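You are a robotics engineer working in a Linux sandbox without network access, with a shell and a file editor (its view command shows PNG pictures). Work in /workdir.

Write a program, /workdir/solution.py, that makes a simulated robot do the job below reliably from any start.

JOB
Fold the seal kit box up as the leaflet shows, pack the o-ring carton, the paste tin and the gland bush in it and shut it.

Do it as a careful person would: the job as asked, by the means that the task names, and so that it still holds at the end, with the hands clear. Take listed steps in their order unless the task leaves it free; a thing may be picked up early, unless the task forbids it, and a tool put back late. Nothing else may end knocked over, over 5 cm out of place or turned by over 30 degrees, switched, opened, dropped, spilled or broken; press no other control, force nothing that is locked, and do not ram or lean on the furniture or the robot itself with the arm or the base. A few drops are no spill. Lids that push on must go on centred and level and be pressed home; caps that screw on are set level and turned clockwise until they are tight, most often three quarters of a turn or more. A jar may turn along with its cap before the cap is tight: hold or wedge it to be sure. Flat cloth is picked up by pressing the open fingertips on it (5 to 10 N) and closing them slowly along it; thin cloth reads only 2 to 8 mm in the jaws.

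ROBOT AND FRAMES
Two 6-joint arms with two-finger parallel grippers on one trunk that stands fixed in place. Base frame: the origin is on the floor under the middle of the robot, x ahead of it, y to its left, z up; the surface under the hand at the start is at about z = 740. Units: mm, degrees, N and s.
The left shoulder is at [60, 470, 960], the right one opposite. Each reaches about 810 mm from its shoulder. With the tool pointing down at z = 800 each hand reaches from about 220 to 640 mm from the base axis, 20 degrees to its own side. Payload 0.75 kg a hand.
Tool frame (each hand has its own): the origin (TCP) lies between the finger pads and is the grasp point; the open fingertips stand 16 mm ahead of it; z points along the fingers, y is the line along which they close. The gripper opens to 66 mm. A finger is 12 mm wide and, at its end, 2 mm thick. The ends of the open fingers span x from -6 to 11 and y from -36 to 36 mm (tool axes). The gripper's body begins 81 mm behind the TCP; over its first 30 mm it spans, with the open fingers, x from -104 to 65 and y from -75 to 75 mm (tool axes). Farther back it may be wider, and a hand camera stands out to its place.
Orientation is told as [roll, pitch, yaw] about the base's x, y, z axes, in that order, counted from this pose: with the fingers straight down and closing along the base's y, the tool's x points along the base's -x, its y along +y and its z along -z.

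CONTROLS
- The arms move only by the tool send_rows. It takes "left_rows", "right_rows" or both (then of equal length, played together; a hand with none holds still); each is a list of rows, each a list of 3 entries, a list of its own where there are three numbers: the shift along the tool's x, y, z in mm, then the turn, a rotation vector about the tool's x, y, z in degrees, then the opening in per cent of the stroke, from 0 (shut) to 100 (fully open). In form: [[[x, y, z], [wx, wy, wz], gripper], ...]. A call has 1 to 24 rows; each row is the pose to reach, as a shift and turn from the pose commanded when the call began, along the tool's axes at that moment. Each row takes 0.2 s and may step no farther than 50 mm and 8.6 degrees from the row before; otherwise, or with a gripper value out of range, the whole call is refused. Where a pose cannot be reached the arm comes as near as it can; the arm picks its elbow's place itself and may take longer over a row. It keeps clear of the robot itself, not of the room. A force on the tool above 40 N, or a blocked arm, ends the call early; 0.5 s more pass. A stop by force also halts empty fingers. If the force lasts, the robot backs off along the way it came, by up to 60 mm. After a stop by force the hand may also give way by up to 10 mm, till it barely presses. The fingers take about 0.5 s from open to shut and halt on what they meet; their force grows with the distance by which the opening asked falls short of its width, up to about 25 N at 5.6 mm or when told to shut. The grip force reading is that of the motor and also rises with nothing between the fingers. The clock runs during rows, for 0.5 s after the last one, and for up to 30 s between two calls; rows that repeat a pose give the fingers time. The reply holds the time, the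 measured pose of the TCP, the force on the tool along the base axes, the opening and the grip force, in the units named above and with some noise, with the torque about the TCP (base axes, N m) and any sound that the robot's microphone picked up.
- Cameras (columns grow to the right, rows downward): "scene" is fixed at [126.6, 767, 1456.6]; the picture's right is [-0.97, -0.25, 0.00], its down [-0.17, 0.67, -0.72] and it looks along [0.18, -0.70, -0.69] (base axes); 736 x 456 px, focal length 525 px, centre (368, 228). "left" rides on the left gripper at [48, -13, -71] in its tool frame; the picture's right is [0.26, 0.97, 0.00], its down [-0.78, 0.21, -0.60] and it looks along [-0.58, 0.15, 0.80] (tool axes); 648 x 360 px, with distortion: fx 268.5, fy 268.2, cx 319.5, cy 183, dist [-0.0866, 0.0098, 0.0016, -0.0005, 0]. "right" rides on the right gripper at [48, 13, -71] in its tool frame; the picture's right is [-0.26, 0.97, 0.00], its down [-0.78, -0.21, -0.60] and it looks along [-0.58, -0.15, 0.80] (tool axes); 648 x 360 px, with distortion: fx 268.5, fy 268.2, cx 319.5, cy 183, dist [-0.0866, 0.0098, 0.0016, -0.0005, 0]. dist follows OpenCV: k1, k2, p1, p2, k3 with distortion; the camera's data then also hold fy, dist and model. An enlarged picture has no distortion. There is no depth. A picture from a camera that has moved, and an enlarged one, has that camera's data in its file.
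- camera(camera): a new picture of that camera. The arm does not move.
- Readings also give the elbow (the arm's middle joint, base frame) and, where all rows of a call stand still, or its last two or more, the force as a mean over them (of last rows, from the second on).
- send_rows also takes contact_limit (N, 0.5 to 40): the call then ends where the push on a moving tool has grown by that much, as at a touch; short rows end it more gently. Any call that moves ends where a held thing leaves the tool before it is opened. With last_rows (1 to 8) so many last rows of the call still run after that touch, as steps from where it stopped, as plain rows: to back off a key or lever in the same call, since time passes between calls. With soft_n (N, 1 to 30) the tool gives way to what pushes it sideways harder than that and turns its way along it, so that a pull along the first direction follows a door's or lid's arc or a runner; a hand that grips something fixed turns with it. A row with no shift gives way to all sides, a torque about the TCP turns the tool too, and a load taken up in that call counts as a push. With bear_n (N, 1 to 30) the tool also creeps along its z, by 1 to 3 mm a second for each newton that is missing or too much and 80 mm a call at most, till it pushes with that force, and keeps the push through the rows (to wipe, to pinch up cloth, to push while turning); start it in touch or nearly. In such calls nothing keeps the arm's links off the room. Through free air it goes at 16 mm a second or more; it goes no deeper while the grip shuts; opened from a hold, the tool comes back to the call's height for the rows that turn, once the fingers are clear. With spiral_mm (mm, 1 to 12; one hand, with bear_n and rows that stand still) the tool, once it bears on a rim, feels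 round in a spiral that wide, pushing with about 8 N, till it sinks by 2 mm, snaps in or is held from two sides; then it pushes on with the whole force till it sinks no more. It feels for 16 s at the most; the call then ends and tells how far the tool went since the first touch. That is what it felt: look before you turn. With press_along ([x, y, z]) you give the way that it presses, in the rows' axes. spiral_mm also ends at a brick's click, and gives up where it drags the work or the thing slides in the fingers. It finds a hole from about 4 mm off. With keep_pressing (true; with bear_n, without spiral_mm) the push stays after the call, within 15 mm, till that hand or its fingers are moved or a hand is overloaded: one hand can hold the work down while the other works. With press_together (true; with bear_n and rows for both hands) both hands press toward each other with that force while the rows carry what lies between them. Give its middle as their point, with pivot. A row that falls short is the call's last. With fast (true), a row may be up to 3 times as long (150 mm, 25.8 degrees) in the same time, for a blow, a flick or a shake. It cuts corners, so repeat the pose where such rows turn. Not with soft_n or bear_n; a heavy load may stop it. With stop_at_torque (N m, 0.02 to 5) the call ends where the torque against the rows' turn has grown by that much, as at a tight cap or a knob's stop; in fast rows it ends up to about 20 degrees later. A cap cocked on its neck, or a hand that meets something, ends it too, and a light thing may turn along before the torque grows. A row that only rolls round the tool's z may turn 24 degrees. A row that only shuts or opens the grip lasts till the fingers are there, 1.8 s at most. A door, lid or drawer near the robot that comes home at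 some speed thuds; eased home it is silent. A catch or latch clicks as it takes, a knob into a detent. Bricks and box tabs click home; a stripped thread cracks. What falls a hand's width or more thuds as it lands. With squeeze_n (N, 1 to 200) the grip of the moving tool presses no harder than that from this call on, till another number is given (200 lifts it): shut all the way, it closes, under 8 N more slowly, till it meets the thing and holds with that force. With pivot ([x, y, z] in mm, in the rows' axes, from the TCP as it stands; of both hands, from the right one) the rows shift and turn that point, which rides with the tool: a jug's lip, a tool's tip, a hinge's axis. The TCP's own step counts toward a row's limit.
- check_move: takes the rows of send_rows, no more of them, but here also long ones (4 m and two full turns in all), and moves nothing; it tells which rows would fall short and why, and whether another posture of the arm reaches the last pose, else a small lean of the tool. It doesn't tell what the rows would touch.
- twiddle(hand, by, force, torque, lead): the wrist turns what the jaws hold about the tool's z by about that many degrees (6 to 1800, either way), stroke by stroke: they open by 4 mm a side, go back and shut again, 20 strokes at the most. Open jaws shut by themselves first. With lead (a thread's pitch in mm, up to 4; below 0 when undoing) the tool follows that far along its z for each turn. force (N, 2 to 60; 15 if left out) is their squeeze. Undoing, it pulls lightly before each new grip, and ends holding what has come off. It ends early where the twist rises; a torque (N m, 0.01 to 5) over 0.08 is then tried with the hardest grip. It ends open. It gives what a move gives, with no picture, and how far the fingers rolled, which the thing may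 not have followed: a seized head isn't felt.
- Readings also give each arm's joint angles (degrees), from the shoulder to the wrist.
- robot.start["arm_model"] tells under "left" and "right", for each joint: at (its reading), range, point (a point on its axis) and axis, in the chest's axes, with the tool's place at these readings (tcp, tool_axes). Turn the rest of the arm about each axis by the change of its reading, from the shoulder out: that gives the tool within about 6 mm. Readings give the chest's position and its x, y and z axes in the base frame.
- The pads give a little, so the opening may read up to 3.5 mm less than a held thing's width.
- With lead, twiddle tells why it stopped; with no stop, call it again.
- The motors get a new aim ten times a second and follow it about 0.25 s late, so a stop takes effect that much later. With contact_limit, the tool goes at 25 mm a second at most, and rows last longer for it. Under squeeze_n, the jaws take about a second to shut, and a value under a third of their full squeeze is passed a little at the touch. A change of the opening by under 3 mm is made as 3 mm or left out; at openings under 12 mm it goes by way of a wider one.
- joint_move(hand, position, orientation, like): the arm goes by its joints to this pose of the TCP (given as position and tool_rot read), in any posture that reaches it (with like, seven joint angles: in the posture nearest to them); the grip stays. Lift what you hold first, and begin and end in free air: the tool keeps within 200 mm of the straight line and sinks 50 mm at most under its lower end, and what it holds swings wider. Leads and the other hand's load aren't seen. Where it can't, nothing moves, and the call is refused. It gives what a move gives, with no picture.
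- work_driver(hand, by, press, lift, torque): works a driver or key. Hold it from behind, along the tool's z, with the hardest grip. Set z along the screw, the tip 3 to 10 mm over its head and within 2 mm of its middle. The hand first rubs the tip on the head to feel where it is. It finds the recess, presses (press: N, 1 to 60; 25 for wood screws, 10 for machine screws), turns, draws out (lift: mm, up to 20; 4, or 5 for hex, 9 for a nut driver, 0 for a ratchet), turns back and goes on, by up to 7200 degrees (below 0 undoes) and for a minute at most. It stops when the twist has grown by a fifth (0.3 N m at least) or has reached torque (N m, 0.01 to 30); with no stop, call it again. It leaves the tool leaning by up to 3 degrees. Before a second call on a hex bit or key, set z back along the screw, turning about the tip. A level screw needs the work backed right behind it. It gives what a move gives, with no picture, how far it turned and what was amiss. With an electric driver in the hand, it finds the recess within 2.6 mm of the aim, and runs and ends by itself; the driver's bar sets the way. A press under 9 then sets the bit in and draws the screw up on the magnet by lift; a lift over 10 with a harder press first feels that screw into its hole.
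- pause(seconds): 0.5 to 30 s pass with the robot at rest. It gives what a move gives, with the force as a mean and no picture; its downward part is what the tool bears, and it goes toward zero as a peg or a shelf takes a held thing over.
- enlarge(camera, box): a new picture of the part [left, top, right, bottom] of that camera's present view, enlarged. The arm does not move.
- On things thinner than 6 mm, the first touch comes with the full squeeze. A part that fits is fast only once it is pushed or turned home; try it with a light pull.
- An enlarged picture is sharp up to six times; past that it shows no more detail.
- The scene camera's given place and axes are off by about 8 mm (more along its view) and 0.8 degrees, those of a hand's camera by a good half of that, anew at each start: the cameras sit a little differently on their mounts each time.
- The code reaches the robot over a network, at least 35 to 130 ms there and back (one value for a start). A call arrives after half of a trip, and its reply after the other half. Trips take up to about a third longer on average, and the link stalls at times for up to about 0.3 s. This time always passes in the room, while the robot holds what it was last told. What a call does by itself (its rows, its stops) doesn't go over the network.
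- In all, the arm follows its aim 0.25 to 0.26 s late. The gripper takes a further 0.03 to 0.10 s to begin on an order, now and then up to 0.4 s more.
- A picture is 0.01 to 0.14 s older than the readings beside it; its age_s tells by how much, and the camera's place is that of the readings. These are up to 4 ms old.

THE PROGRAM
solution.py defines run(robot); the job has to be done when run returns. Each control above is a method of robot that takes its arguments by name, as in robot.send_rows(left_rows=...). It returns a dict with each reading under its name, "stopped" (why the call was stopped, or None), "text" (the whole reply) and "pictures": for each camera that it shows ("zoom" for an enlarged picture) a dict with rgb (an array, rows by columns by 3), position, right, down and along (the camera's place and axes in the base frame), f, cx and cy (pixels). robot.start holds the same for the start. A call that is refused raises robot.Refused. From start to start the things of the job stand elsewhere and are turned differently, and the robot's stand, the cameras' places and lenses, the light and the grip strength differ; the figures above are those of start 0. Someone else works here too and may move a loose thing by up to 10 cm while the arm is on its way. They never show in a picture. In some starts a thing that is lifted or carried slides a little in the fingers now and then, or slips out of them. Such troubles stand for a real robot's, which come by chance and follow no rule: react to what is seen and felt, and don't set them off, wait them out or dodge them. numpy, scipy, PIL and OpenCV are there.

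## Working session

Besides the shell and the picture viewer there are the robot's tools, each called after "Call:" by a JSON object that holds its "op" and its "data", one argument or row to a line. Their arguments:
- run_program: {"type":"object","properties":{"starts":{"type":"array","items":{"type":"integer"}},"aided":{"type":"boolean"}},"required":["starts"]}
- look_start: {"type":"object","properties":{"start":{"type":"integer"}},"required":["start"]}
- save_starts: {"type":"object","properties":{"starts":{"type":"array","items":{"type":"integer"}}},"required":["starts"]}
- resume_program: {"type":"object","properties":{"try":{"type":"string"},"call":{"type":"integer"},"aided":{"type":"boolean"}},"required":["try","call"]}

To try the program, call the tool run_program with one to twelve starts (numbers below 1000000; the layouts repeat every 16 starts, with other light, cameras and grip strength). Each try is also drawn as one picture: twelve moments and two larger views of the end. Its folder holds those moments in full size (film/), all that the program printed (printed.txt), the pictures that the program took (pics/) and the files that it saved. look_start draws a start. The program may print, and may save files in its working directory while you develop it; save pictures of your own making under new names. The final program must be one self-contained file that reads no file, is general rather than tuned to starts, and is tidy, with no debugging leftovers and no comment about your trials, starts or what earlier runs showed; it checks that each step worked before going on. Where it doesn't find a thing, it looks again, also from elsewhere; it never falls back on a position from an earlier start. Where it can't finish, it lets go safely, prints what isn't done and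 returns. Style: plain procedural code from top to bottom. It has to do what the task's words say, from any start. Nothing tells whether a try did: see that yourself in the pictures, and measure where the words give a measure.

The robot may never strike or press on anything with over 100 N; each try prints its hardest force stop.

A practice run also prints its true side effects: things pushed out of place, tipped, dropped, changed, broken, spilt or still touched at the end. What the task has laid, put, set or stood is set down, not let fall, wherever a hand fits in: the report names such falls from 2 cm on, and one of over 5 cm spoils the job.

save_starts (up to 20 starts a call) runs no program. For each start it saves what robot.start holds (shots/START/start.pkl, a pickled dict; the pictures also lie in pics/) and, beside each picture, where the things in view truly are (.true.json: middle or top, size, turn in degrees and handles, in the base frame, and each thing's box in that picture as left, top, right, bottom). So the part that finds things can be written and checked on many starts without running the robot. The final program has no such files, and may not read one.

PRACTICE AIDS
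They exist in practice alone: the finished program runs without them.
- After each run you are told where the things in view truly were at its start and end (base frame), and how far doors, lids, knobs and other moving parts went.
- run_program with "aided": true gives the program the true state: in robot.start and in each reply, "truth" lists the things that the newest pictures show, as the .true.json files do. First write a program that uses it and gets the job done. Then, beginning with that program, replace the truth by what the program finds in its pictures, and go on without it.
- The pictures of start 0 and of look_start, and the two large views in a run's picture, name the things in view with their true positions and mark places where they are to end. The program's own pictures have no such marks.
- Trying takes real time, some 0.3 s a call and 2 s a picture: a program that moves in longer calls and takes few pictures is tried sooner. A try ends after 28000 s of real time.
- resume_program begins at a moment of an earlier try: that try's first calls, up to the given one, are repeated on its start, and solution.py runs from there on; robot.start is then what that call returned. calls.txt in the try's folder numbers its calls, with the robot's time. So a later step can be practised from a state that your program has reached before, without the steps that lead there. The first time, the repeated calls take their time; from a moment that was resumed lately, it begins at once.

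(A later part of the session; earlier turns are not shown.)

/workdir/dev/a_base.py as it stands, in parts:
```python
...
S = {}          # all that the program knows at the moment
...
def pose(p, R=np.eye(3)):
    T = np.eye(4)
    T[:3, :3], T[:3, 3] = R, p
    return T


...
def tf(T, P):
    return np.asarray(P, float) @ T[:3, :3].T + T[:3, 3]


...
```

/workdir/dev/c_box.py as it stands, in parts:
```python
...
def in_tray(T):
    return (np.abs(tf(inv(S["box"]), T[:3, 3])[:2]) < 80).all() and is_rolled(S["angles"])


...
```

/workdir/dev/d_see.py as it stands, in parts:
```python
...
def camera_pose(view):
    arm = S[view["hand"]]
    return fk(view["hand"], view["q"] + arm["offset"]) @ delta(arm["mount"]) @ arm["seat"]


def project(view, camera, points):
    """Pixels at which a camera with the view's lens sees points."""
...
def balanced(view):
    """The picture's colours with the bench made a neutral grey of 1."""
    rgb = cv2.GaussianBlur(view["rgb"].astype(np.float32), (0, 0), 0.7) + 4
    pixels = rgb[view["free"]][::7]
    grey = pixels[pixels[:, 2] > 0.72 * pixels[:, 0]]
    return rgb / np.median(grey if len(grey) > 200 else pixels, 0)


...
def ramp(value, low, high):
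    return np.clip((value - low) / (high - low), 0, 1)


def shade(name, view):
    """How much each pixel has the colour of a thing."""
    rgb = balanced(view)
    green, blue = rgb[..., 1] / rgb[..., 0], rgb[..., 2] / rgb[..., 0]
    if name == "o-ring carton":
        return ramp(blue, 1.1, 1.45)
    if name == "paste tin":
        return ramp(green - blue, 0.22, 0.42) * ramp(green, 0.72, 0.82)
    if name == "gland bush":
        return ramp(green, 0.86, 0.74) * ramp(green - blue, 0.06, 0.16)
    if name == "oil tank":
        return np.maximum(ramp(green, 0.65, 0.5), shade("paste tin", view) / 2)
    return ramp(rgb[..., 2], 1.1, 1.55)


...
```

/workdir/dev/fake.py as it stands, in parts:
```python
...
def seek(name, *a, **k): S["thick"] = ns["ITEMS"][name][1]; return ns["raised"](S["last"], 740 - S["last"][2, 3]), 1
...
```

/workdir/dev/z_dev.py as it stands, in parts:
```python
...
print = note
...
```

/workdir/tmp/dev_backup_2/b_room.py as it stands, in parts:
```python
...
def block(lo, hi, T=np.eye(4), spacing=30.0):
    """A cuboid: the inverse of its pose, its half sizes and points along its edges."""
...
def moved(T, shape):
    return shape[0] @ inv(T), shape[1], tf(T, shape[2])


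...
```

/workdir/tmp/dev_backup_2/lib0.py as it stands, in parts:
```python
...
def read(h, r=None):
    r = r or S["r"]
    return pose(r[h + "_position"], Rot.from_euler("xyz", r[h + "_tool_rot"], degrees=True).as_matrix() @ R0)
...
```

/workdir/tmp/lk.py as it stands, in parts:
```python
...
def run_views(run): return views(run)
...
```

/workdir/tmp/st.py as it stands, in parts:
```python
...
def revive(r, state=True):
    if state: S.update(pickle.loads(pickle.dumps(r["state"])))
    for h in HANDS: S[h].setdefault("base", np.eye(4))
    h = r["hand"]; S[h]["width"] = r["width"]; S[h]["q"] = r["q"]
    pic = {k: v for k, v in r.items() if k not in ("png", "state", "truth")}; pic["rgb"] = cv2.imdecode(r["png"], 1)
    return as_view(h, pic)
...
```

```bash
cd /workdir && for r in runs/058_start12 runs/060_start12 runs/060_start5 runs/061_start5 runs/064_start105; do echo "== $r"; cat $r/notes.txt $r/printed.txt 2>/dev/null | grep -E "^#[0-9]+ (hold|lid[0-9]|before|tucked|free|home|held|off)|^#[0-9]+ down l|^look.* lid |stopped" | sed -E 's/(nearB|farB|nearF|farF|near|far|inner|top|front)=[-0-9.]+ //g' | cut -c1-190 | tail -22; done
```

```text
== runs/058_start12
#454 hold r at [  0.5 -78.8  58.4] err [ 0.5 -1.2 -0.8] F [ 1.6  2.  13.9] w 0.0 | back=36.7 nearW=86.6 lid=-1.1 flap=86.1 farW=86.9 box [401.0, 61.0, 742.0] -3.0 t0
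#458 lid0 l at [  1.4 233.4  91.9] err [1.4 0.8 0.2] F [ 0.  -0.6 -4.8] w 0.0 | back=36.8 nearW=86.6 lid=-1.1 flap=86.1 farW=86.9 box [401.0, 61.0, 742.0] -3.0 t0
#459 lid1 l at [  4.1 179.4 147.3] err [ 4.1  1.6 -1. ] F [ 0.3 -0.3 -4.4] w 0.0 | back=57.2 nearW=86.6 lid=1.1 flap=86.1 farW=86.9 box [401.0, 61.0, 742.0] -3.0 t0
#460 lid2 l at [  3.7  85.1 177.3] err [3.7 2.5 0.3] F [-6.   3.4  0.2] w 0.0 | back=86.2 nearW=86.6 lid=5.1 flap=86.1 farW=86.9 box [401.0, 61.0, 742.0] -3.0 t0
#461 lid3 l at [  5.7  28.5 161.4] err [ 5.7  5.3 -1. ] F [-6.2  5.   0.1] w 0.0 | back=90.5 nearW=86.6 lid=25.0 flap=86.1 farW=86.9 box [401.0, 60.0, 744.0] -3.0 t2
#462 lid4 l at [  5.7 -13.2 123.6] err [ 5.7  6.  -2.1] F [-6.2  6.3  0.4] w 0.0 | back=90.5 nearW=87.9 lid=52.8 flap=86.1 farW=87.9 box [401.0, 61.0, 743.0] -3.0 t1
#464 before r at [  3.6 -70.7 132.5] err [ 3.6 -0.3  4.3] F [-4.9 -7.3  1.1] w 0.0 | back=90.5 nearW=87.9 lid=51.1 flap=86.1 farW=87.9 box [400.0, 53.0, 741.0] -3.0 t0
#465 tucked r at [  4.5 -61.3 124.5] err [ 4.5 -1.4  5.4] F [-5.  -7.6  2.2] w 0.0 | back=90.5 nearW=87.8 lid=50.9 flap=104.7 farW=87.9 box [400.0, 52.0, 741.0] -3.0 t0
#467 down l at [  4.5 -26.5 107.3] err [4.5 3.9 0.2] F [-5.6  5.8  3.1] w 0.0 | back=90.5 nearW=87.9 lid=61.8 flap=106.9 farW=87.9 box [400.0, 53.0, 741.0] -3.0 t0
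#468 down l at [  4.7 -31.9  93. ] err [ 4.7  4.3 -0.1] F [-6.2  5.9  2.8] w 0.0 | back=90.5 nearW=87.9 lid=70.5 flap=107.1 farW=87.9 box [400.0, 55.0, 741.0] -3.0 t0
#469 down l at [  4.6 -36.3  78.6] err [4.6 4.1 0.3] F [-5.2  5.6  3.6] w 0.0 | back=90.5 nearW=88.0 lid=78.6 flap=105.4 farW=87.9 box [400.0, 56.0, 741.0] -3.0 t0
#470 free l at [  3.7 -37.6  78.3] err [ 3.7  2.7 -0. ] F [-5.6  5.5  3.3] w 0.0 | back=90.5 nearW=88.0 lid=78.9 flap=96.9 farW=87.9 box [399.0, 56.0, 741.0] -3.0 t0
#471 home2 l at [  2.7 -40.2  56.8] err [2.7 2.8 0. ] F [-6.4  7.   1.9] w 0.0 | back=90.5 nearW=88.0 lid=89.6 flap=90.7 farW=88.0 box [399.0, 55.0, 741.0] -3.0 t0
#472 home5 l at [  1.2 -38.6  52.4] err [ 1.2  4.4 -4.4] F [1.  0.2 4.3] w 0.0 | back=90.5 nearW=88.0 lid=92.0 flap=88.3 farW=88.0 box [399.0, 55.0, 741.0] -3.0 t0
#473 home9 l at [  1.3 -37.7  52.3] err [ 1.3  5.3 -4.5] F [-1.7  3.   9.1] w 0.0 | back=89.5 nearW=88.0 lid=93.0 flap=87.1 farW=88.0 box [399.0, 55.0, 741.0] -3.0 t0
#474 home14 l at [  1.4 -37.6  52.2] err [ 1.4  5.4 -4.6] F [ 3.  -1.8 14.6] w 0.0 | back=89.5 nearW=88.0 lid=93.0 flap=87.1 farW=88.0 box [399.0, 55.0, 741.0] -3.0 t0
#475 home19 l at [  1.4 -37.6  52.1] err [ 1.4  5.4 -4.7] F [ 5.1 -2.7 19.8] w 0.0 | back=89.6 nearW=88.0 lid=92.9 flap=87.2 farW=88.0 box [399.0, 55.0, 741.0] -3.0 t0
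#476 home24 l at [  1.6 -36.8  52. ] err [ 1.6  6.2 -4.8] F [ 5.7 -4.3 23.2] w 0.0 | back=88.7 nearW=88.0 lid=93.8 flap=86.2 farW=88.0 box [399.0, 55.0, 741.0] -3.0 t0
#477 held l at [  1.2 -35.8  51.8] err [ 1.2  7.2 -5. ] F [ 4.8 -2.2 23.8] w 0.0 | back=87.6 nearW=88.0 lid=94.9 flap=85.2 farW=88.0 box [399.0, 55.0, 741.0] -3.0 t0
#478 off l at [  1.3 -26.9  87.5] err [ 1.3  1.3 -1.1] F [ 7.2 -6.4 -2.5] w 0.0 | back=87.6 nearW=88.0 lid=94.4 flap=85.3 farW=88.0 box [399.0, 55.0, 742.0] -3.0 t0
== runs/060_start12
#427 held r at [  1.  -77.1  56.9] err [ 1.  -0.1 -0.4] F [-1.3 -2.1 30.9] w 0.0 | box [341.0, 63.0, 742.0] 21.0 t0
#779 hold r at [ -1.6 -75.7  61.1] err [-1.6  1.9  1.9] F [-1.8 -2.1 16.9] w 0.0 | back=36.7 flap=80.4 box [351.0, 58.0, 741.0] 8.0 t0
#783 lid0 l at [  3.  232.1  94.2] err [ 3.  -0.2  1.8] F [ 0.   1.1 -4.2] w 0.0 | nearW=86.0 lid=-0.8 flap=80.4 farW=91.1 box [351.0, 58.0, 741.0] 8.0 t0
#784 lid1 l at [  2.2 176.4 149.1] err [ 2.2 -0.8  0.4] F [ 0.   1.1 -4.5] w 0.0 | nearW=86.0 lid=1.4 flap=80.4 farW=91.1 box [351.0, 58.0, 741.0] 8.0 t0
#785 lid2 l at [  3.3  82.4 176.6] err [ 3.3  0.5 -0.4] F [-3.8  5.6 -0.5] w 0.0 | nearW=86.0 lid=5.4 flap=80.4 farW=91.1 box [351.0, 58.0, 741.0] 8.0 t0
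#786 lid3 l at [  3.4  26.4 159.6] err [ 3.4  3.2 -2.9] F [-3.8  7.  -0.1] w 0.0 | nearW=86.0 lid=28.6 flap=80.4 farW=91.1 box [351.0, 58.0, 742.0] 8.0 t0
#787 lid4 l at [  3.4 -16.7 122.7] err [ 3.4  2.4 -3. ] F [-3.3  7.1  1.2] w 0.0 | nearW=87.8 lid=54.8 flap=80.4 farW=91.1 box [351.0, 58.0, 742.0] 8.0 t0
#789 before r at [  0.7 -70.2 130.1] err [ 0.7  1.1 -0.7] F [-5.5 -5.4  0.4] w 0.0 | nearW=87.8 lid=55.0 flap=80.4 farW=91.1 box [351.0, 58.0, 741.0] 8.0 t0
#790 tucked r at [  0.8 -59.7 119.4] err [0.8 0.2 0.3] F [-5.5 -7.2  2.9] w 0.0 | nearW=87.8 lid=55.3 flap=98.4 farW=91.1 box [351.0, 58.0, 741.0] 8.0 t0
#791 down l at [  3.3 -28.3 106.3] err [ 3.3  2.1 -0.8] F [-3.2  6.   3.4] w 0.0 | nearW=87.9 lid=64.8 flap=100.8 farW=91.1 box [351.0, 58.0, 741.0] 8.0 t0
#792 down l at [  3.3 -34.2  91.6] err [ 3.3  2.  -1.4] F [-3.8  6.6  3.8] w 0.0 | nearW=87.9 lid=72.5 flap=99.9 farW=91.1 box [351.0, 58.0, 741.0] 8.0 t0
#793 down l at [  3.4 -39.4  77.7] err [ 3.4  0.9 -0.7] F [-2.4  5.   4.1] w 0.0 | nearW=87.9 lid=79.6 flap=96.8 farW=91.1 box [351.0, 58.0, 741.0] 8.0 t0
#794 free l at [  3.1 -40.   77.2] err [ 3.1  0.3 -1.2] F [-3.5  5.5  2.8] w 0.0 | nearW=87.9 lid=80.0 flap=96.6 farW=91.1 box [351.0, 58.0, 741.0] 8.0 t0
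#795 home2 l at [  2.5 -42.1  55.5] err [ 2.5  0.9 -1.3] F [-3.7  6.7  2.6] w 0.0 | nearW=88.0 lid=90.0 flap=90.3 farW=91.1 box [351.0, 58.0, 741.0] 8.0 t0
#796 home5 l at [  0.8 -38.9  51.1] err [ 0.8  4.1 -5.7] F [-0.8  3.2  5.9] w 0.0 | nearW=88.0 lid=93.0 flap=87.0 farW=91.1 box [351.0, 58.0, 741.0] 8.0 t0
#797 home9 l at [  0.9 -38.   51. ] err [ 0.9  5.  -5.8] F [-0.5  4.2  9.6] w 0.0 | nearW=88.0 lid=94.1 flap=85.8 farW=91.1 box [351.0, 58.0, 741.0] 8.0 t0
#798 home14 l at [  1.  -38.3  50.9] err [ 1.   4.7 -5.9] F [ 2.2 -2.5 15.7] w 0.0 | nearW=88.0 lid=93.7 flap=86.3 farW=91.1 box [351.0, 58.0, 741.0] 8.0 t0
#799 home19 l at [  1.1 -38.4  50.9] err [ 1.1  4.6 -5.9] F [ 2.8 -3.  21.4] w 0.0 | nearW=88.0 lid=93.5 flap=86.5 farW=91.1 box [351.0, 58.0, 741.0] 8.0 t0
#800 home24 l at [  1.2 -37.9  50.9] err [ 1.2  5.1 -5.9] F [ 1.9 -0.2 25.6] w 0.0 | nearW=88.0 lid=94.1 flap=85.8 farW=91.1 box [351.0, 58.0, 741.0] 8.0 t0
#801 held l at [  1.  -37.2  51.2] err [ 1.   5.8 -5.6] F [ 1.3 -0.7 25.4] w 0.0 | nearW=88.0 lid=94.8 flap=85.3 farW=91.1 box [351.0, 58.0, 741.0] 8.0 t0
#802 off l at [  1.6 -28.8  86.4] err [ 1.6 -0.6 -2.1] F [ 4.1 -7.2 -2.5] w 0.0 | nearW=88.0 lid=92.7 flap=87.0 farW=91.1 box [351.0, 58.0, 741.0] 8.0 t0
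look 35 lid call 811 box [354.   57.9 740. ] 7.5 tilt -0.0 back=88 lid=93 flap=87 nearW=88 farW=91
== runs/060_start5
stopped: stopped in row 6 (right hand): the force on the tool passed its limit at 49 N (the readings are from after the stop); the commanded pose is now the measured one
#387 free r at [ -8.8 -70.1  47. ] err [ -8.8  -1.1 -28. ] F [  6.    3.5 -15.5] w 26.9 | box [314.0, 143.0, 742.0] 27.0 t0
#411 held l at [ -4.  -53.5  19. ] err [ -4.   23.5 -38.3] F [1.2 1.5 0.9] w 0.0 | box [314.0, 143.0, 742.0] 27.0 t0
== runs/061_start5
== runs/064_start105
#665 lid1 l at [  3.  174.  150.2] err [ 3.  -1.8  0.6] F [-0.2  1.7 -4.5] w 0.0 | nearW=86.0 lid=1.5 flap=82.0 farW=89.3 box [335.0, 66.0, 742.0] 9.0 t0
#666 lid2 l at [  2.7  79.4 174.8] err [ 2.7 -0.7 -2.1] F [-3.   4.3 -0.3] w 0.0 | nearW=86.0 lid=5.5 flap=82.0 farW=89.3 box [335.0, 66.0, 742.0] 9.0 t0
#667 lid3 l at [  2.2  24.1 159.1] err [ 2.2  0.9 -3.3] F [-3.5  7.   0.2] w 0.0 | nearW=86.0 lid=29.6 flap=82.0 farW=89.3 box [335.0, 66.0, 742.0] 9.0 t0
#668 lid4 l at [  1.8 -17.6 122.1] err [ 1.8  1.6 -3.6] F [-2.6  7.2  1.8] w 0.0 | nearW=87.2 lid=55.5 flap=82.0 farW=89.3 box [335.0, 66.0, 742.0] 9.0 t0
#670 before r at [ -0.1 -72.5 131. ] err [-0.1 -1.3  0.7] F [-5.2 -4.6  1.6] w 0.0 | nearW=87.2 lid=55.7 flap=82.0 farW=89.3 box [335.0, 66.0, 741.0] 9.0 t0
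#671 tucked r at [ -0.4 -60.5 119.7] err [-0.4 -0.6  0.6] F [-5.7 -5.7  2.6] w 0.0 | nearW=87.2 lid=55.8 flap=91.6 farW=89.3 box [335.0, 66.0, 741.0] 9.0 t0
#672 down l at [  2.1 -29.7 103.9] err [ 2.1  0.7 -3.2] F [-3.9  6.1  3.4] w 0.0 | nearW=87.4 lid=66.2 flap=93.5 farW=89.3 box [335.0, 66.0, 741.0] 9.0 t0
#673 down l at [  2.7 -36.8  91.2] err [ 2.7 -0.6 -1.8] F [-3.3  8.   5.6] w 0.0 | nearW=87.6 lid=72.9 flap=94.3 farW=89.3 box [335.0, 65.0, 741.0] 9.0 t0
#674 down l at [  5.7 -44.3  91.1] err [ 5.7 -4.  12.7] F [-7.2 17.2 19.5] w 0.0 | nearW=87.6 lid=72.9 flap=96.3 farW=89.3 box [340.0, 60.0, 741.0] 8.0 t0
#675 free l at [  7.1 -46.7  90.9] err [ 7.1 -6.4 12.6] F [-3.3  8.9 15.2] w 0.0 | nearW=87.6 lid=72.9 flap=95.0 farW=89.3 box [342.0, 57.0, 741.0] 8.0 t0
#676 home2 l at [ 10.2 -56.1  89.7] err [ 10.2 -13.1  32.9] F [-6.5 17.2 28.3] w 0.0 | nearW=87.6 lid=73.1 flap=94.6 farW=89.3 box [347.0, 49.0, 741.0] 7.0 t0
#677 home5 l at [ 10.3 -56.1  89.5] err [ 10.3 -13.1  32.7] F [-2.5 10.1 33.4] w 0.0 | nearW=87.7 lid=73.2 flap=94.5 farW=89.3 box [347.0, 49.0, 741.0] 7.0 t0
#678 home9 l at [ 10.3 -56.1  89.4] err [ 10.3 -13.1  32.6] F [-1.8  8.1 37.7] w 0.0 | nearW=87.8 lid=73.3 flap=94.4 farW=89.3 box [347.0, 49.0, 741.0] 7.0 t0
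stopped: stopped in row 3 (left hand): the force on the tool passed its limit at 44 N (the readings are from after the stop); the commanded pose is now the measured one
#679 home14 l at [ 10.3 -56.1  89.4] err [0. 0. 0.] F [-0.5  1.5  3.8] w 0.0 | nearW=87.8 lid=73.2 flap=94.4 farW=89.3 box [347.0, 49.0, 741.0] 7.0 t0
stopped: stopped in row 9 (left hand): the force on the tool passed its limit at 46 N (the readings are from after the stop); the commanded pose is now the measured one
#680 home19 l at [ 10.3 -56.2  89.3] err [0. 0. 0.] F [0.1 0.6 3.6] w 0.0 | nearW=87.8 lid=73.3 flap=94.1 farW=89.3 box [347.0, 49.0, 741.0] 7.0 t0
stopped: stopped in row 8 (left hand): the force on the tool passed its limit at 44 N (the readings are from after the stop); the commanded pose is now the measured one
#681 home24 l at [ 10.3 -52.7  89.2] err [0. 0. 0.] F [0.5 0.6 3.1] w 0.0 | nearW=87.8 lid=77.6 flap=89.1 farW=89.3 box [347.0, 49.0, 741.0] 7.0 t0
#682 held l at [ 10.3 -52.8  89.6] err [ 0.  -0.1  0.4] F [ 0.1 -0.2  1.3] w 0.0 | nearW=87.8 lid=77.3 flap=82.4 farW=89.3 box [347.0, 49.0, 742.0] 7.0 t0
#683 off l at [  9.6 -37.6 125.4] err [ 0.3 -1.5  5.4] F [ 4.2 -7.1 -2.2] w 0.0 | nearW=87.7 lid=63.6 flap=82.3 farW=89.3 box [347.0, 49.0, 742.0] 7.0 t0
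look 33 lid call 699 t None clear 0.74 box [350.7  44.7 740. ] 7.1 tilt 0.0 back=91 lid=89 flap=87 nearW=82 farW=88 || OFF -0.3 -0.8 0.5 farB:85/89 top:90/95 inner:90/84 back:91/50 lid:89/45
```

```bash
cd /workdir && ls runs/060_start12 | head -20; ls runs/060_start12/pics | tail -5; ls runs/064_start103 | grep -v view_ | grep -v look_ ; ls runs/064_start103/view_* | tail -32 | tr '\n' ' '; cat tmp/lk.py; grep -E "^item" runs/064_start103/notes.txt | tail -32
```

```text
calls.txt
film
film.png
log.pkl
look_001.pkl
look_002.pkl
look_003.pkl
look_004.pkl
look_005.pkl
look_006.pkl
look_007.pkl
look_008.pkl
look_009.pkl
look_010.pkl
look_011.pkl
look_012.pkl
look_013.pkl
look_014.pkl
look_015.pkl
look_016.pkl
872_zoom.png
874_zoom.json
874_zoom.png
877_zoom.json
877_zoom.png
calls.txt
film
film.png
log.pkl
marks.pkl
notes.txt
pics
printed.txt
solution.py
runs/064_start103/view_0704.pkl runs/064_start103/view_0707.pkl runs/064_start103/view_0710.pkl runs/064_start103/view_0712.pkl runs/064_start103/view_0714.pkl runs/064_start103/view_0717.pkl runs/064_start103/view_0719.pkl runs/064_start103/view_0721.pkl runs/064_start103/view_0724.pkl runs/064_start103/view_0726.pkl runs/064_start103/view_0729.pkl runs/064_start103/view_0731.pkl runs/064_start103/view_0733.pkl runs/064_start103/view_0736.pkl runs/064_start103/view_0739.pkl runs/064_start103/view_0741.pkl runs/064_start103/view_0743.pkl runs/064_start103/view_0746.pkl runs/064_start103/view_0748.pkl runs/064_start103/view_0750.pkl runs/064_start103/view_0753.pkl runs/064_start103/view_0755.pkl runs/064_start103/view_0758.pkl runs/064_start103/view_0760.pkl runs/064_start103/view_0762.pkl runs/064_start103/view_0765.pkl runs/064_start103/view_0768.pkl runs/064_start103/view_0770.pkl runs/064_start103/view_0772.pkl runs/064_start103/view_0775.pkl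 runs/064_start103/view_0777.pkl runs/064_start103/view_0779.pkl exec(open('/workdir/tmp/st.py').read())
import functools
@functools.lru_cache(None)
def run_views(run): return views(run)
def looks(run):
    out={}
    for r in run_views(run):
        if isinstance(r["tag"],tuple): out.setdefault(r["tag"],[]).append(r)
    return out
def truth(run,n): return pickle.load(open(f"/workdir/runs/{run}/look_{n:03d}.pkl","rb"))
def draw(v,box,angles,col=(0,255,0)):
    im=v["rgb"].copy(); P=panel_poses(box,angles)
    for k,p in PANELS.items():
        o=np.array(p[3]); pts=np.vstack([a+(b-a)*np.linspace(0,1,int(np.linalg.norm(b-a)/6)+2)[:,None] for a,b in zip(o,np.roll(o,-1,0))])
        dots(im,project(v,camera_pose(v),tf(P[k],np.c_[pts,np.full(len(pts),1.5)])),col,0)
    return im
item o-ring carton 0 [381.3 139.5] 0.65156084
item paste tin 0 [565.8 -30.8] 0.74056953
item paste tin 0 [310.7 103. ] 0.5060016
item gland bush 0 [448.  -94.8] 0.5703427
item gland bush 0 [373.3  83.4] 0.32757023
item gland bush 1 [374.  83.] 0.335826
item gland bush 2 [374.  83.] 0.34287146
item gland bush 3 [374.  83.] 0.34287146
item gland bush 4 [374.  83.] 0.34401363
item gland bush 5 [374.  83.] 0.33382633
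item gland bush 6 [374.  83.] 0.33094463
item gland bush 7 [374.  83.] 0.32542276
item o-ring carton 0 [370.6 139.7] 0.6455947
item paste tin 0 [310.1 102.2] 0.5109345
item gland bush 0 [ 387.6 -150.8] 0.0
item gland bush 1 [270.   97.6] 0.15693235
item gland bush 2 [373.4  82.7] 0.26777905
item gland bush 3 [373.4  82.7] 0.26777905
item gland bush 4 [373.4  82.4] 0.27801797
item gland bush 5 [374.  83.] 0.27173015
item gland bush 6 [375.3  82.2] 0.29878095
item gland bush 7 [374.   82.9] 0.29221568
item o-ring carton 0 [371.2 140.2] 0.6367563
item paste tin 0 [310.3 103.1] 0.5124438
item gland bush 0 [ 386.  -151.5] 0.0
item gland bush 1 [268.7  97. ] 0.14971708
item gland bush 2 [374.  83.] 0.25392282
item gland bush 3 [374.  83.] 0.25392282
item gland bush 4 [373.4  82.4] 0.26188755
item gland bush 5 [374.6  82.4] 0.2526538
item gland bush 6 [374.6  82.2] 0.2944726
item gland bush 7 [374.6  82.9] 0.28394908
```

```bash
cd /workdir && cat tmp/st.py; cat > tmp/bs.py <<'EOF'
exec(open('/workdir/tmp/lk.py').read())
import sys
rows=[]
for run,n in (("064_start103",704),("064_start103",707),("064_start105",None),("060_start12",None)):
    vs=run_views(run)
    cands=[r for r in vs if r["tag"] is None and (r["n"]==n if n else "gland bush" in r["state"]["items"] or True)]
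    if n is None: cands=[r for r in vs if r["tag"] is None][-3:-2]
    for r in cands:
        v=revive(r)
        rgb=balanced(v); g=rgb[...,1]/rgb[...,0]; b=rgb[...,2]/rgb[...,0]
        im=np.hstack([v["rgb"],np.dstack([shade("gland bush",v)*255]*3).astype(np.uint8),np.dstack([ramp(g,0.5,1.0)*255]*3).astype(np.uint8)])
        rows.append(im); print(run,r["n"])
cv2.imwrite("/workdir/tmp/a.png",np.vstack(rows)[...,::-1])
EOF
python3 tmp/bs.py
```

```text
import sys, pickle, glob
exec("".join(open(f).read() for f in sorted(glob.glob("/workdir/dev/[a-y]_*.py"))))
np.set_printoptions(precision=1, suppress=True, linewidth=200)
note = print
def load(run, mark):
    S.update(pickle.load(open(glob.glob(f"/workdir/runs/{run}*")[0] + "/marks.pkl", "rb"))[mark][1])
def parked():
    for h in HANDS:
        spot = np.array([300, -260 * SIDE[h], 1010]); S[h]["aim"] = ik(h, tip_at(spot, lean(homeward(h, spot), 15)))
def why(h, T, width, things):
    q = ik(h, T)
    if q is None: return "reach"
    hand = hand_shape(width); arm = arm_shape(h, q, hand)
    return f"j{joint_room(h, q):.0f} r{room(h, q, hand):.0f} " + ",".join(f"{gap(arm, s) - m:.0f}" for s, m in things)
def views(run, tag=None):
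    """Saved views of a run, with the state of that moment."""
    out = []
    for f in sorted(glob.glob(f"/workdir/runs/{run}/view_*.pkl")):
        r = pickle.load(open(f, "rb"))
        if tag is None or r["tag"] == tag: out.append(r)
    return out
def revive(r, state=True):
    if state: S.update(pickle.loads(pickle.dumps(r["state"])))
    for h in HANDS: S[h].setdefault("base", np.eye(4))
    h = r["hand"]; S[h]["width"] = r["width"]; S[h]["q"] = r["q"]
    pic = {k: v for k, v in r.items() if k not in ("png", "state", "truth")}; pic["rgb"] = cv2.imdecode(r["png"], 1)
    return as_view(h, pic)
def dots(im, px, col=(0, 0, 255), r=1):
    for p in np.clip(px, -99, 2999): cv2.circle(im, (int(round(p[0])), int(round(p[1]))), r, col, -1)
def sheet(ims, cols, path="/workdir/tmp/a.png", size=None):
    ims = [cv2.resize(i, size or (ims[0].shape[1], ims[0].shape[0]), interpolation=cv2.INTER_AREA) for i in ims]
    ims += [ims[0] * 0] * (-len(ims) % cols)
    cv2.imwrite(path, np.vstack([np.hstack(ims[i:i + cols]) for i in range(0, len(ims), cols)])[..., ::-1])
064_start103 704
064_start103 707
064_start105 651
060_start12 770
```

View /workdir/tmp/a.png

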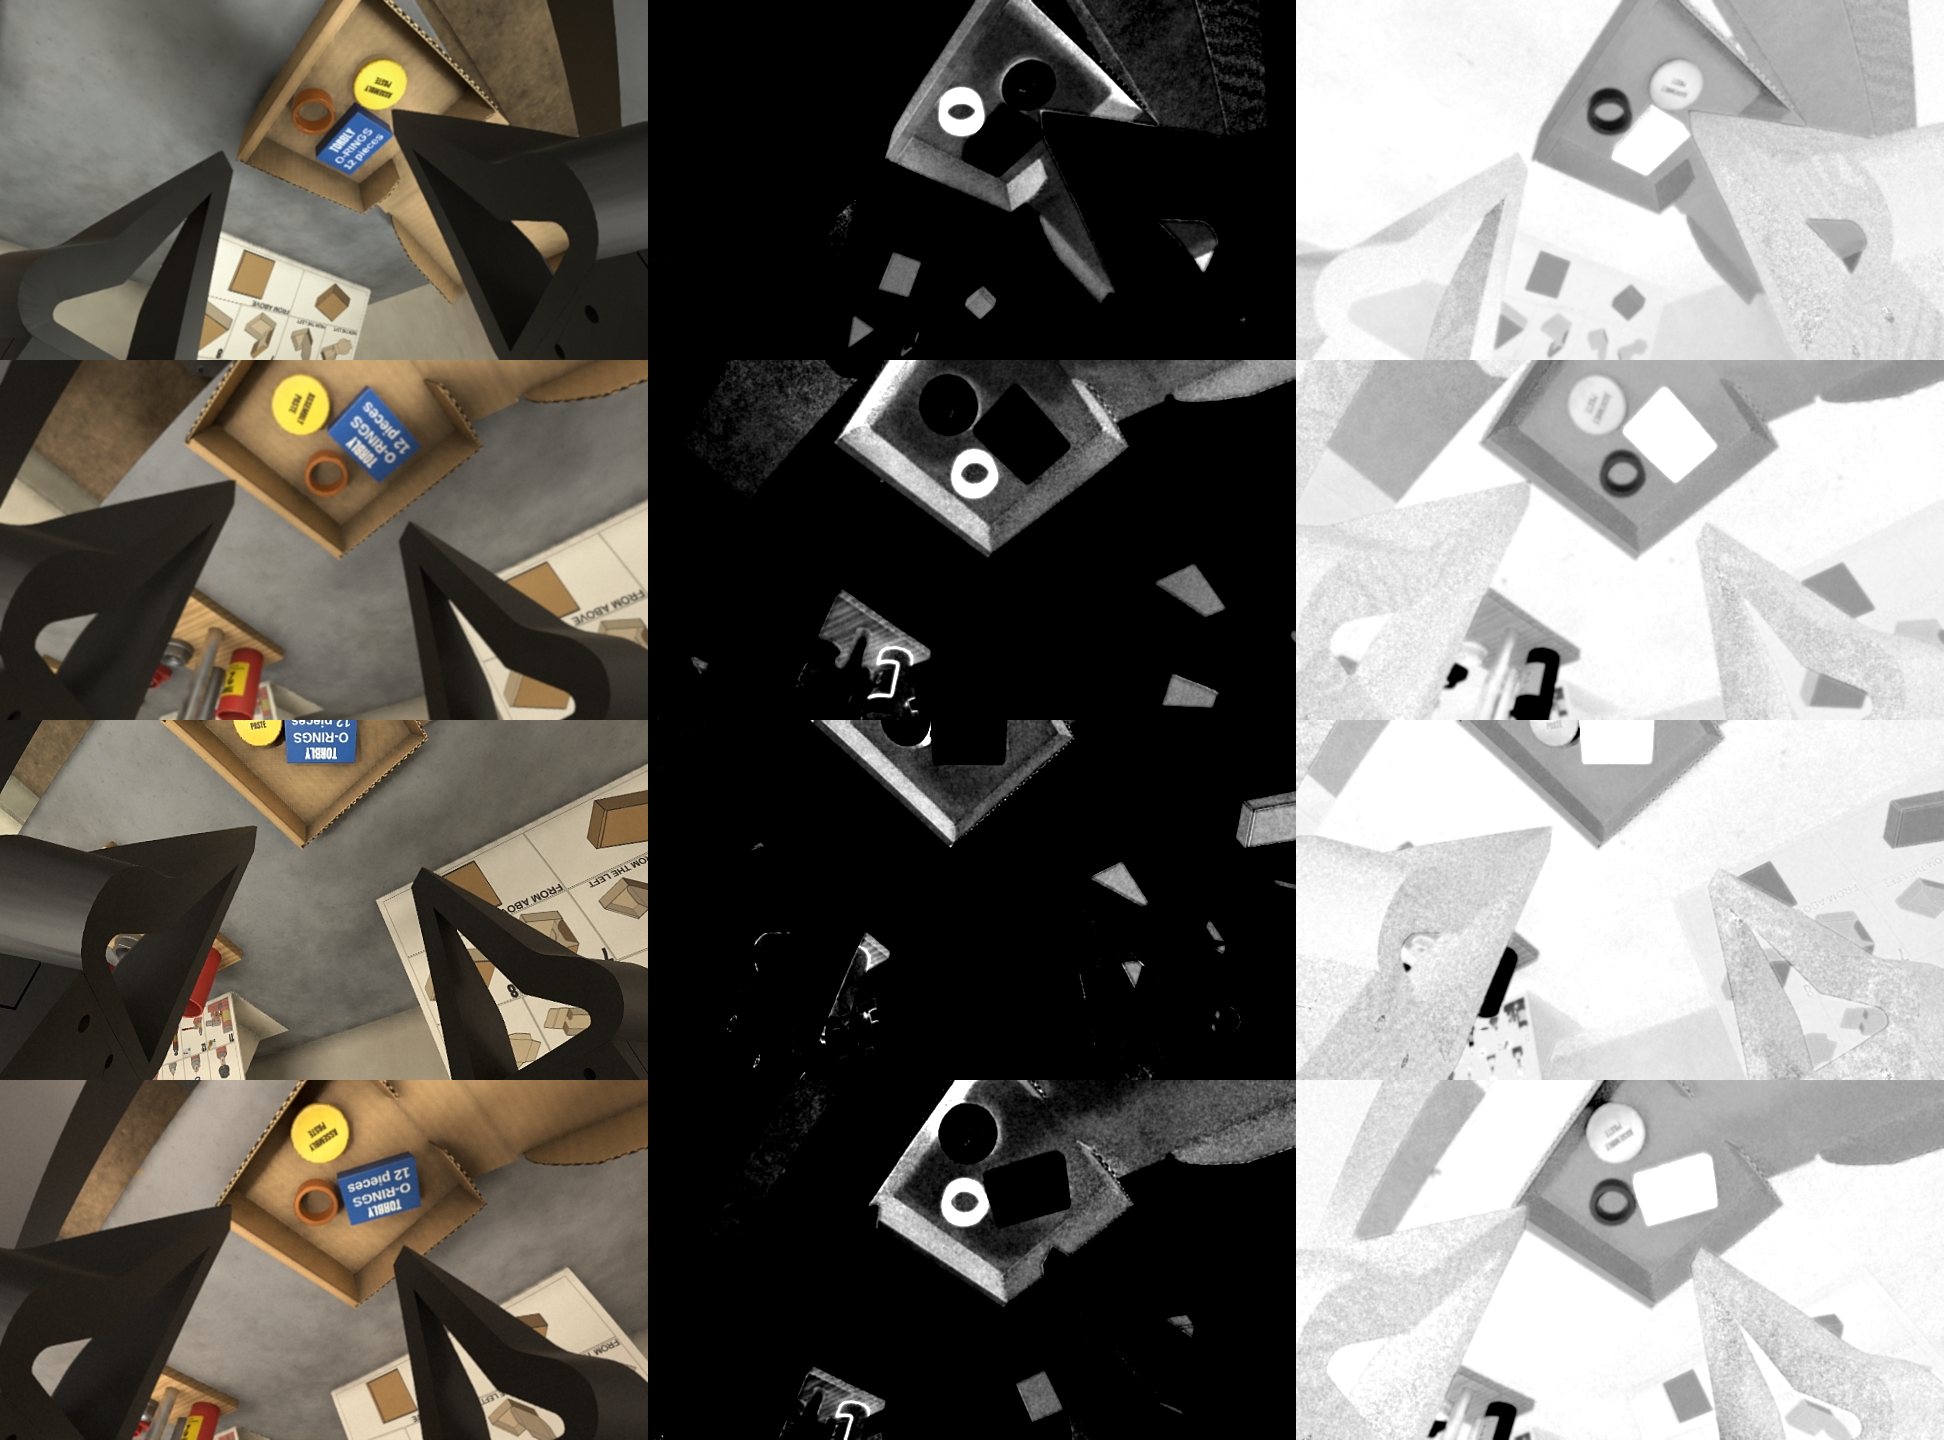

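```bash
cd /workdir && cat > tmp/bs2.py <<'EOF'
exec(open('/workdir/tmp/lk.py').read())
import sys
old=shade
def mk(a,b):
    def f(name,view):
        if name!="gland bush": return old(name,view)
        rgb=balanced(view); green,blue=rgb[...,1]/rgb[...,0],rgb[...,2]/rgb[...,0]
        return ramp(green,a,b)*ramp(green-blue,0.06,0.16)
    return f
for run in ("064_start103","064_start105","064_start98","064_start100","060_start12","060_start5","059_start2","059_start6","059_start7"):
    vs=[r for r in run_views(run) if r["tag"] is None and "gland bush" in r["truth"] and "M" in r["state"]]
    seen=0
    for r in vs[::max(1,len(vs)//6)]:
        v=revive(r); t=r["truth"]["gland bush"]; c=np.array(t.get("centre",t.get("top")))
        p=tf(S["M"],c); px=project(v,camera_pose(v),p[None])[0]
        if not(10<px[0]<638 and 10<px[1]<350) or not v["free"][int(px[1]),int(px[0])]: continue
        out=[]
        for a,b in ((0.86,0.74),(0.82,0.68),(0.78,0.66),(0.75,0.63)):
            shade=mk(a,b); T,s=seek("gland bush",[v],np.r_[p[:2]-25,p[:2]+25]); T2,s2=seek("gland bush",[v],(190,-380,740,330),barred=[moved(pose(p),block([-30,-30,-30],[30,30,30]))])
            out.append(f"{s:.2f}/{s2:.2f}({np.linalg.norm(T[:2,3]-p[:2]):.0f})")
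        print(run,r["n"],r["hand"],"tray" if in_tray(pose(p)) else "bench",*out)
EOF
timeout 550 python3 tmp/bs2.py
```

```text
064_start103 46 right bench 0.46/0.15(6) 0.42/0.15(6) 0.37/0.15(7) 0.27/0.15(8)
064_start103 685 left bench 0.68/0.10(3) 0.53/0.10(3) 0.42/0.12(3) 0.32/0.11(5)
064_start103 717 left tray 0.27/0.15(3) 0.35/0.13(1) 0.37/0.14(1) 0.26/0.16(1)
064_start103 750 left tray 0.23/0.13(1) 0.45/0.14(2) 0.60/0.13(2) 0.57/0.13(2)
064_start105 46 right bench 0.43/0.12(1) 0.32/0.14(3) 0.29/0.14(4) 0.23/0.17(5)
064_start105 507 right bench 0.46/0.12(1) 0.31/0.12(3) 0.27/0.16(4) 0.23/0.16(5)
064_start105 562 right bench 0.43/0.12(2) 0.32/0.11(3) 0.28/0.08(4) 0.23/0.06(5)
064_start105 587 right bench 0.74/0.11(1) 0.68/0.11(1) 0.60/0.11(1) 0.48/0.11(0)
064_start105 636 right tray 0.39/0.16(3) 0.47/0.08(4) 0.47/0.03(4) 0.42/0.03(4)
064_start98 50 right bench 0.58/0.13(1) 0.40/0.11(2) 0.33/0.12(3) 0.26/0.12(4)
064_start98 52 right bench 0.55/0.21(1) 0.36/0.07(2) 0.27/0.01(3) 0.21/0.00(5)
064_start100 49 right bench 0.72/0.21(3) 0.57/0.19(3) 0.42/0.19(3) 0.27/0.19(4)
064_start100 51 right bench 0.61/0.18(3) 0.40/0.16(3) 0.34/0.18(4) 0.28/0.18(3)
060_start12 745 right bench 0.63/0.12(1) 0.43/0.06(2) 0.39/0.04(3) 0.29/0.05(4)
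060_start12 770 left tray 0.36/0.19(2) 0.59/0.20(2) 0.63/0.24(2) 0.52/0.24(2)
060_start5 46 right bench 0.51/0.15(2) 0.32/0.16(3) 0.27/0.16(3) 0.20/0.15(4)
060_start5 48 right bench 0.49/0.19(3) 0.29/0.17(4) 0.26/0.17(6) 0.20/0.17(6)
060_start5 53 left bench 0.38/0.07(4) 0.28/0.03(2) 0.24/0.04(2) 0.20/0.04(2)
060_start5 683 right bench 0.62/0.13(2) 0.46/0.06(2) 0.38/0.02(2) 0.32/0.00(3)
060_start5 685 right bench 0.65/0.11(2) 0.51/0.11(2) 0.40/0.11(3) 0.39/0.11(4)
```

```bash
cd /workdir && cp -r dev tmp/dev_backup_3 && python3 - <<'EOF'
import re
def sub(f, a, b):
    s = open(f).read(); assert s.count(a) == 1, (f, s.count(a), a); open(f, "w").write(s.replace(a, b))
# bush shade
sub("dev/d_see.py", """        return ramp(green, 0.86, 0.74) * ramp(green - blue, 0.06, 0.16)
""", """        ground = cv2.medianBlur((200 * green).clip(0, 255).astype(np.uint8), 61) / 200
        return ramp(green - (ground - 0.02).clip(0.76, 0.86), 0, -0.12) * ramp(green - blue, 0.06, 0.16)
""")
EOF
sed -i 's/for a,b in ((0.86,0.74),(0.82,0.68),(0.78,0.66),(0.75,0.63)):/for a,b in ((0.86,0.74),(0,0)):/; s/shade=mk(a,b);/shade=mk(a,b) if a else old;/' tmp/bs2.py && timeout 550 python3 tmp/bs2.py
```

```text
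064_start103 46 right bench 0.46/0.15(6) 0.46/0.15(6)
064_start103 685 left bench 0.68/0.10(3) 0.66/0.10(3)
064_start103 717 left tray 0.27/0.15(3) 0.38/0.14(1)
064_start103 750 left tray 0.23/0.13(1) 0.52/0.14(2)
064_start105 46 right bench 0.43/0.12(1) 0.43/0.15(1)
064_start105 507 right bench 0.46/0.12(1) 0.46/0.14(1)
064_start105 562 right bench 0.43/0.12(2) 0.43/0.12(2)
064_start105 587 right bench 0.74/0.11(1) 0.74/0.11(1)
064_start105 636 right tray 0.39/0.16(3) 0.47/0.10(4)
064_start98 50 right bench 0.58/0.13(1) 0.57/0.12(1)
064_start98 52 right bench 0.55/0.21(1) 0.53/0.06(1)
064_start100 49 right bench 0.72/0.21(3) 0.72/0.19(3)
064_start100 51 right bench 0.61/0.18(3) 0.61/0.18(3)
060_start12 745 right bench 0.63/0.12(1) 0.63/0.11(1)
060_start12 770 left tray 0.36/0.19(2) 0.62/0.18(2)
060_start5 46 right bench 0.51/0.15(2) 0.51/0.16(2)
060_start5 48 right bench 0.49/0.19(3) 0.49/0.17(3)
060_start5 53 left bench 0.38/0.07(4) 0.38/0.06(4)
060_start5 683 right bench 0.62/0.13(2) 0.62/0.08(2)
060_start5 685 right bench 0.65/0.11(2) 0.65/0.11(2)
```

```bash
cd /workdir && diff -rq dev tmp/dev_backup_3; grep -n "ground = cv2.medianBlur" dev/d_see.py; cat dev/fake.py | head -120; cat tmp/sim.py
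```

```text
Files dev/d_see.py and tmp/dev_backup_3/d_see.py differ
268:        ground = cv2.medianBlur((200 * green).clip(0, 255).astype(np.uint8), 61) / 200
"""Offline stand-in for the robot: ideal arms, no contact; catches hangs and bad rows."""
import sys, pickle, numpy as np, json, os
from scipy.spatial.transform import Rotation as Rot
os.makedirs("/workdir/tmp/fk", exist_ok=True); os.chdir("/workdir/tmp/fk"); os.system("rm -f *")
ns = {}; exec(compile(open("/workdir/solution.py").read(), "solution.py", "exec"), ns)
st = int(sys.argv[1]); S = ns["S"]; pose, rz = ns["pose"], ns["rz"]
LEAF = json.load(open("/workdir/tmp/leaf.json"))
class Fake:
    class Refused(Exception): pass
    def __init__(s):
        s.start = pickle.load(open(f"/workdir/shots/{st}/start.pkl", "rb"))
        s.start["truth"] = [t for c in ("scene", "left", "right") for t in json.load(open(f"/workdir/shots/{st}/pics/000_{c}.true.json"))["things"]]
        s.r = dict(s.start); s.n = 0; s.T = None
    def send_rows(s, **kw):
        s.n += 1; r = dict(s.r)
        for h in ("left", "right"):
            rows = kw.get(h + "_rows"); P = np.eye(4)
            assert len(rows or []) <= 24
            for p, w, g in rows or []:
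                T = ns["pose"](p, ns["rv"](w)); d, a = ns["apart"](T, P); P = T
                assert d <= 50 and a <= 8.6 and 0 <= g <= 100, (d, a, g)
            q = S[h]["aim"] - S[h]["offset"]; P = ns["fk"](h, q)
            if (q < ns["LIMITS"][:, 0]).any() or (q > ns["LIMITS"][:, 1]).any(): print("UNREACHABLE", h, P[:3, 3], q)
            r[h + "_position"] = P[:3, 3].tolist(); r[h + "_width"] = max(S.get("thick", 2.0), S[h]["grip"] * .66)
            r[h + "_tool_rot"] = Rot.from_matrix(P[:3, :3] @ ns["R0"]).as_euler("xyz", degrees=True).tolist()
            r[h + "_joint angles"] = np.insert(q, 2, 0).tolist()
        r['stopped'] = None; s.r = r; return r
    def pic(s, h):
        T = ns["here"](h) @ S[h]["seat"]
        return dict(s.start["pictures"][h], position=T[:3, 3], right=T[:3, 0], down=T[:3, 1], along=T[:3, 2])
    def camera(s, camera): s.n += 1; return dict(s.r, pictures={camera: s.pic(camera)} if camera != "scene" else {})
    def pause(s, seconds): s.n += 1; return dict(s.r)
    def enlarge(s, camera, box):
        assert 0 <= box[0] < box[2] <= 648 and 0 <= box[1] < box[3] <= 360, box
        s.n += 1; return dict(s.r, pictures={"zoom": s.pic(camera)})
def track(views, key, box, a):
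    a = dict(a)
    if key == "inner" and a["front"] < 10: a.update(inner=19, top=1)
    elif key in ns["FLAPS"] and a[key] < 16: a[key] = 22
    return 1, 0.8, box, a
ns["track"] = track; ns["note_truth"] = lambda key: None
f = Fake(); th = {t["name"]: t for t in f.start["truth"]}; P = lambda t: pose([*t["centre"][:2], 740], rz(t["yaw"]))
def find_blank(): S["box"] = P(th["seal kit box"])
def find_things():
    S["items"] = {k: P(th[k]) for k in ns["ITEMS"]}; S["left end"] = ns["box_shape"]()[0][2][:, 1].max()
    S["fixtures"] = ns["fixture_shapes"](pose([*LEAF[str(st)][:2], 740], rz(LEAF[str(st)][2])), pose(np.array(th["jack ram"]["centre"]) * [1, 1, 0] + [80, -10, 769]))
ns["STEPS"] = (("a", find_blank), ("b", find_things)) + ns["STEPS"][2:]
_fi, _lg = ns["find_item"], ns["let_go"]
def find_item(name): S["last"] = S["items"][name]; return _fi(name)
def seek(name, *a, **k): S["thick"] = ns["ITEMS"][name][1]; return ns["raised"](S["last"], 740 - S["last"][2, 3]), 1
def let_go(*a): S["thick"] = 2; _lg(*a)
_rock = ns["rock"]
def rock(t): S["thick"] = 8.5; _rock(t)
ns["rock"] = rock
_seat = ns["seat"]
def seat(*a):
    S["fake"] = S.get("fake", 0) + 1; S["clicks"] += 2 * (S["fake"] > 1); _seat(*a)
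ns["seat"] = seat
ns.update(find_item=find_item, seek=seek, let_go=let_go)
ns["run"](f); print("calls", f.n); os.system("grep -E 'MARK|NO VIEW' notes.txt | tail -2; grep TROUBLE notes.txt; grep -A20 END notes.txt")
"""Planning only: runs the job on a layout with ideal arms and an ideal box."""
exec(open('/workdir/tmp/st.py').read())
import json, time
LEAF=json.load(open("/workdir/tmp/leaf.json"))
def nothing(*a,**k): pass
mark=show=snap=nothing; tr=lambda:""; _p=print; print=nothing; LOG=[]
def note(*a):
    if a[0]=="drag to": LOG.append(f"[{S['step']}>{a[1].astype(int).tolist()},{a[2]}{' FLAT' if a[4]=='floor' else ''}]")
    if a[0]=="aside": LOG.append(f"[aside {a[1]} {a[2].astype(int).tolist()}]")
def follow(targets,resume,**k):
    for h in targets:
        S[h]["q"]=S[h]["aim"]; S[h]["width"]=max(S.get("thick",2),S[h]["grip"]*.66)
        if joint_room(h,S[h]["q"])<-4: LOG.append(f"!JOINT{h[0]}:{S['step']}")
    return True
take_readings=nothing
class R:
    def pause(s,seconds): pass
def view_box(h,ways,key,whole=False,_v=view_box):
    v=_v(h,ways,key,whole)
    if not v: LOG.append(f"!NOVIEW{h[0]}{len(ways)}:{key}")
    return v
def with_slopes(v): return v
def note_truth(key): pass
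def track(views,key,box,a):
    a=dict(a)
    if key=="inner" and a["front"]<10: a.update(inner=19,top=1)
    elif key in FLAPS and a[key]<16: a[key]=22
    return 1,0.8,box,a
def find_item(name): return True
take_picture=nothing
def seek(name,*a,**k): S["thick"]=ITEMS[name][1]; return S["items"][name],1
_lg=let_go
def let_go(*a): S["thick"]=2; _lg(*a)
for f in ("edge_stroke","overfold","fold_ear","raise_front","roll_front","press_ridge","rock","pack","shut_lid"):
    def wrap(g,f=f):
        def w(*a): S["thick"]=8.5 if f=="rock" else 2; S["step"]=f[:6]+(":"+"".join(x[0] for x in a[0].split()) if a and isinstance(a[0],str) else ""); return g(*a)
        return w
    globals()[f]=wrap(globals()[f])
def setup(st):
    S.clear(); r=R(); r.start=pickle.load(open(f'/workdir/shots/{st}/start.pkl','rb')); S["robot"]=r
    S.update(robot=r,angles=dict.fromkeys(PANELS,0.0),spare=0,step="",picks={},clicks=0,clearness=.75)
    for h in HANDS: S[h]=dict(offset=np.zeros(6),base=np.eye(4),q=PARKED[h],width=66,grip=100,force=NONE,seat=inv(read_pose(h,r.start))@given_pose(r.start["pictures"][h])); rebase(h)
    th={t["name"]:t for c in ("scene","left","right") for t in json.load(open(f"/workdir/shots/{st}/pics/000_{c}.true.json"))["things"]}
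    P=lambda t:pose([*t["centre"][:2],740],rz(t["yaw"]))
    S["box"]=P(th["seal kit box"]); S["items"]={k:P(th[k]) for k in ITEMS}
    S["fixtures"]=fixture_shapes(pose([*LEAF[str(st)][:2],740],rz(LEAF[str(st)][2])),pose(np.array(th["jack ram"]["centre"])*[1,1,0]+[80,-10,769])); S["left end"]=box_shape()[0][2][:,1].max()
if __name__=="__main__":
  for st in map(int,sys.argv[1:]):
    setup(st); LOG.clear(); t=time.time()
    try:
        for _,step in STEPS[2:]: step()
        res="ok"
    except Failed as e:
        res=f"FAIL {S['step']} {e} at {footing()[:2,3]} {yaw_of(footing()):.0f}"; pickle.dump({k:v for k,v in S.items() if k!="robot"},open(f"/workdir/tmp/fail{st}.pkl","wb"))
    _p(st,res,f"{time.time()-t:.0f}s"," ".join(LOG),flush=True)
```

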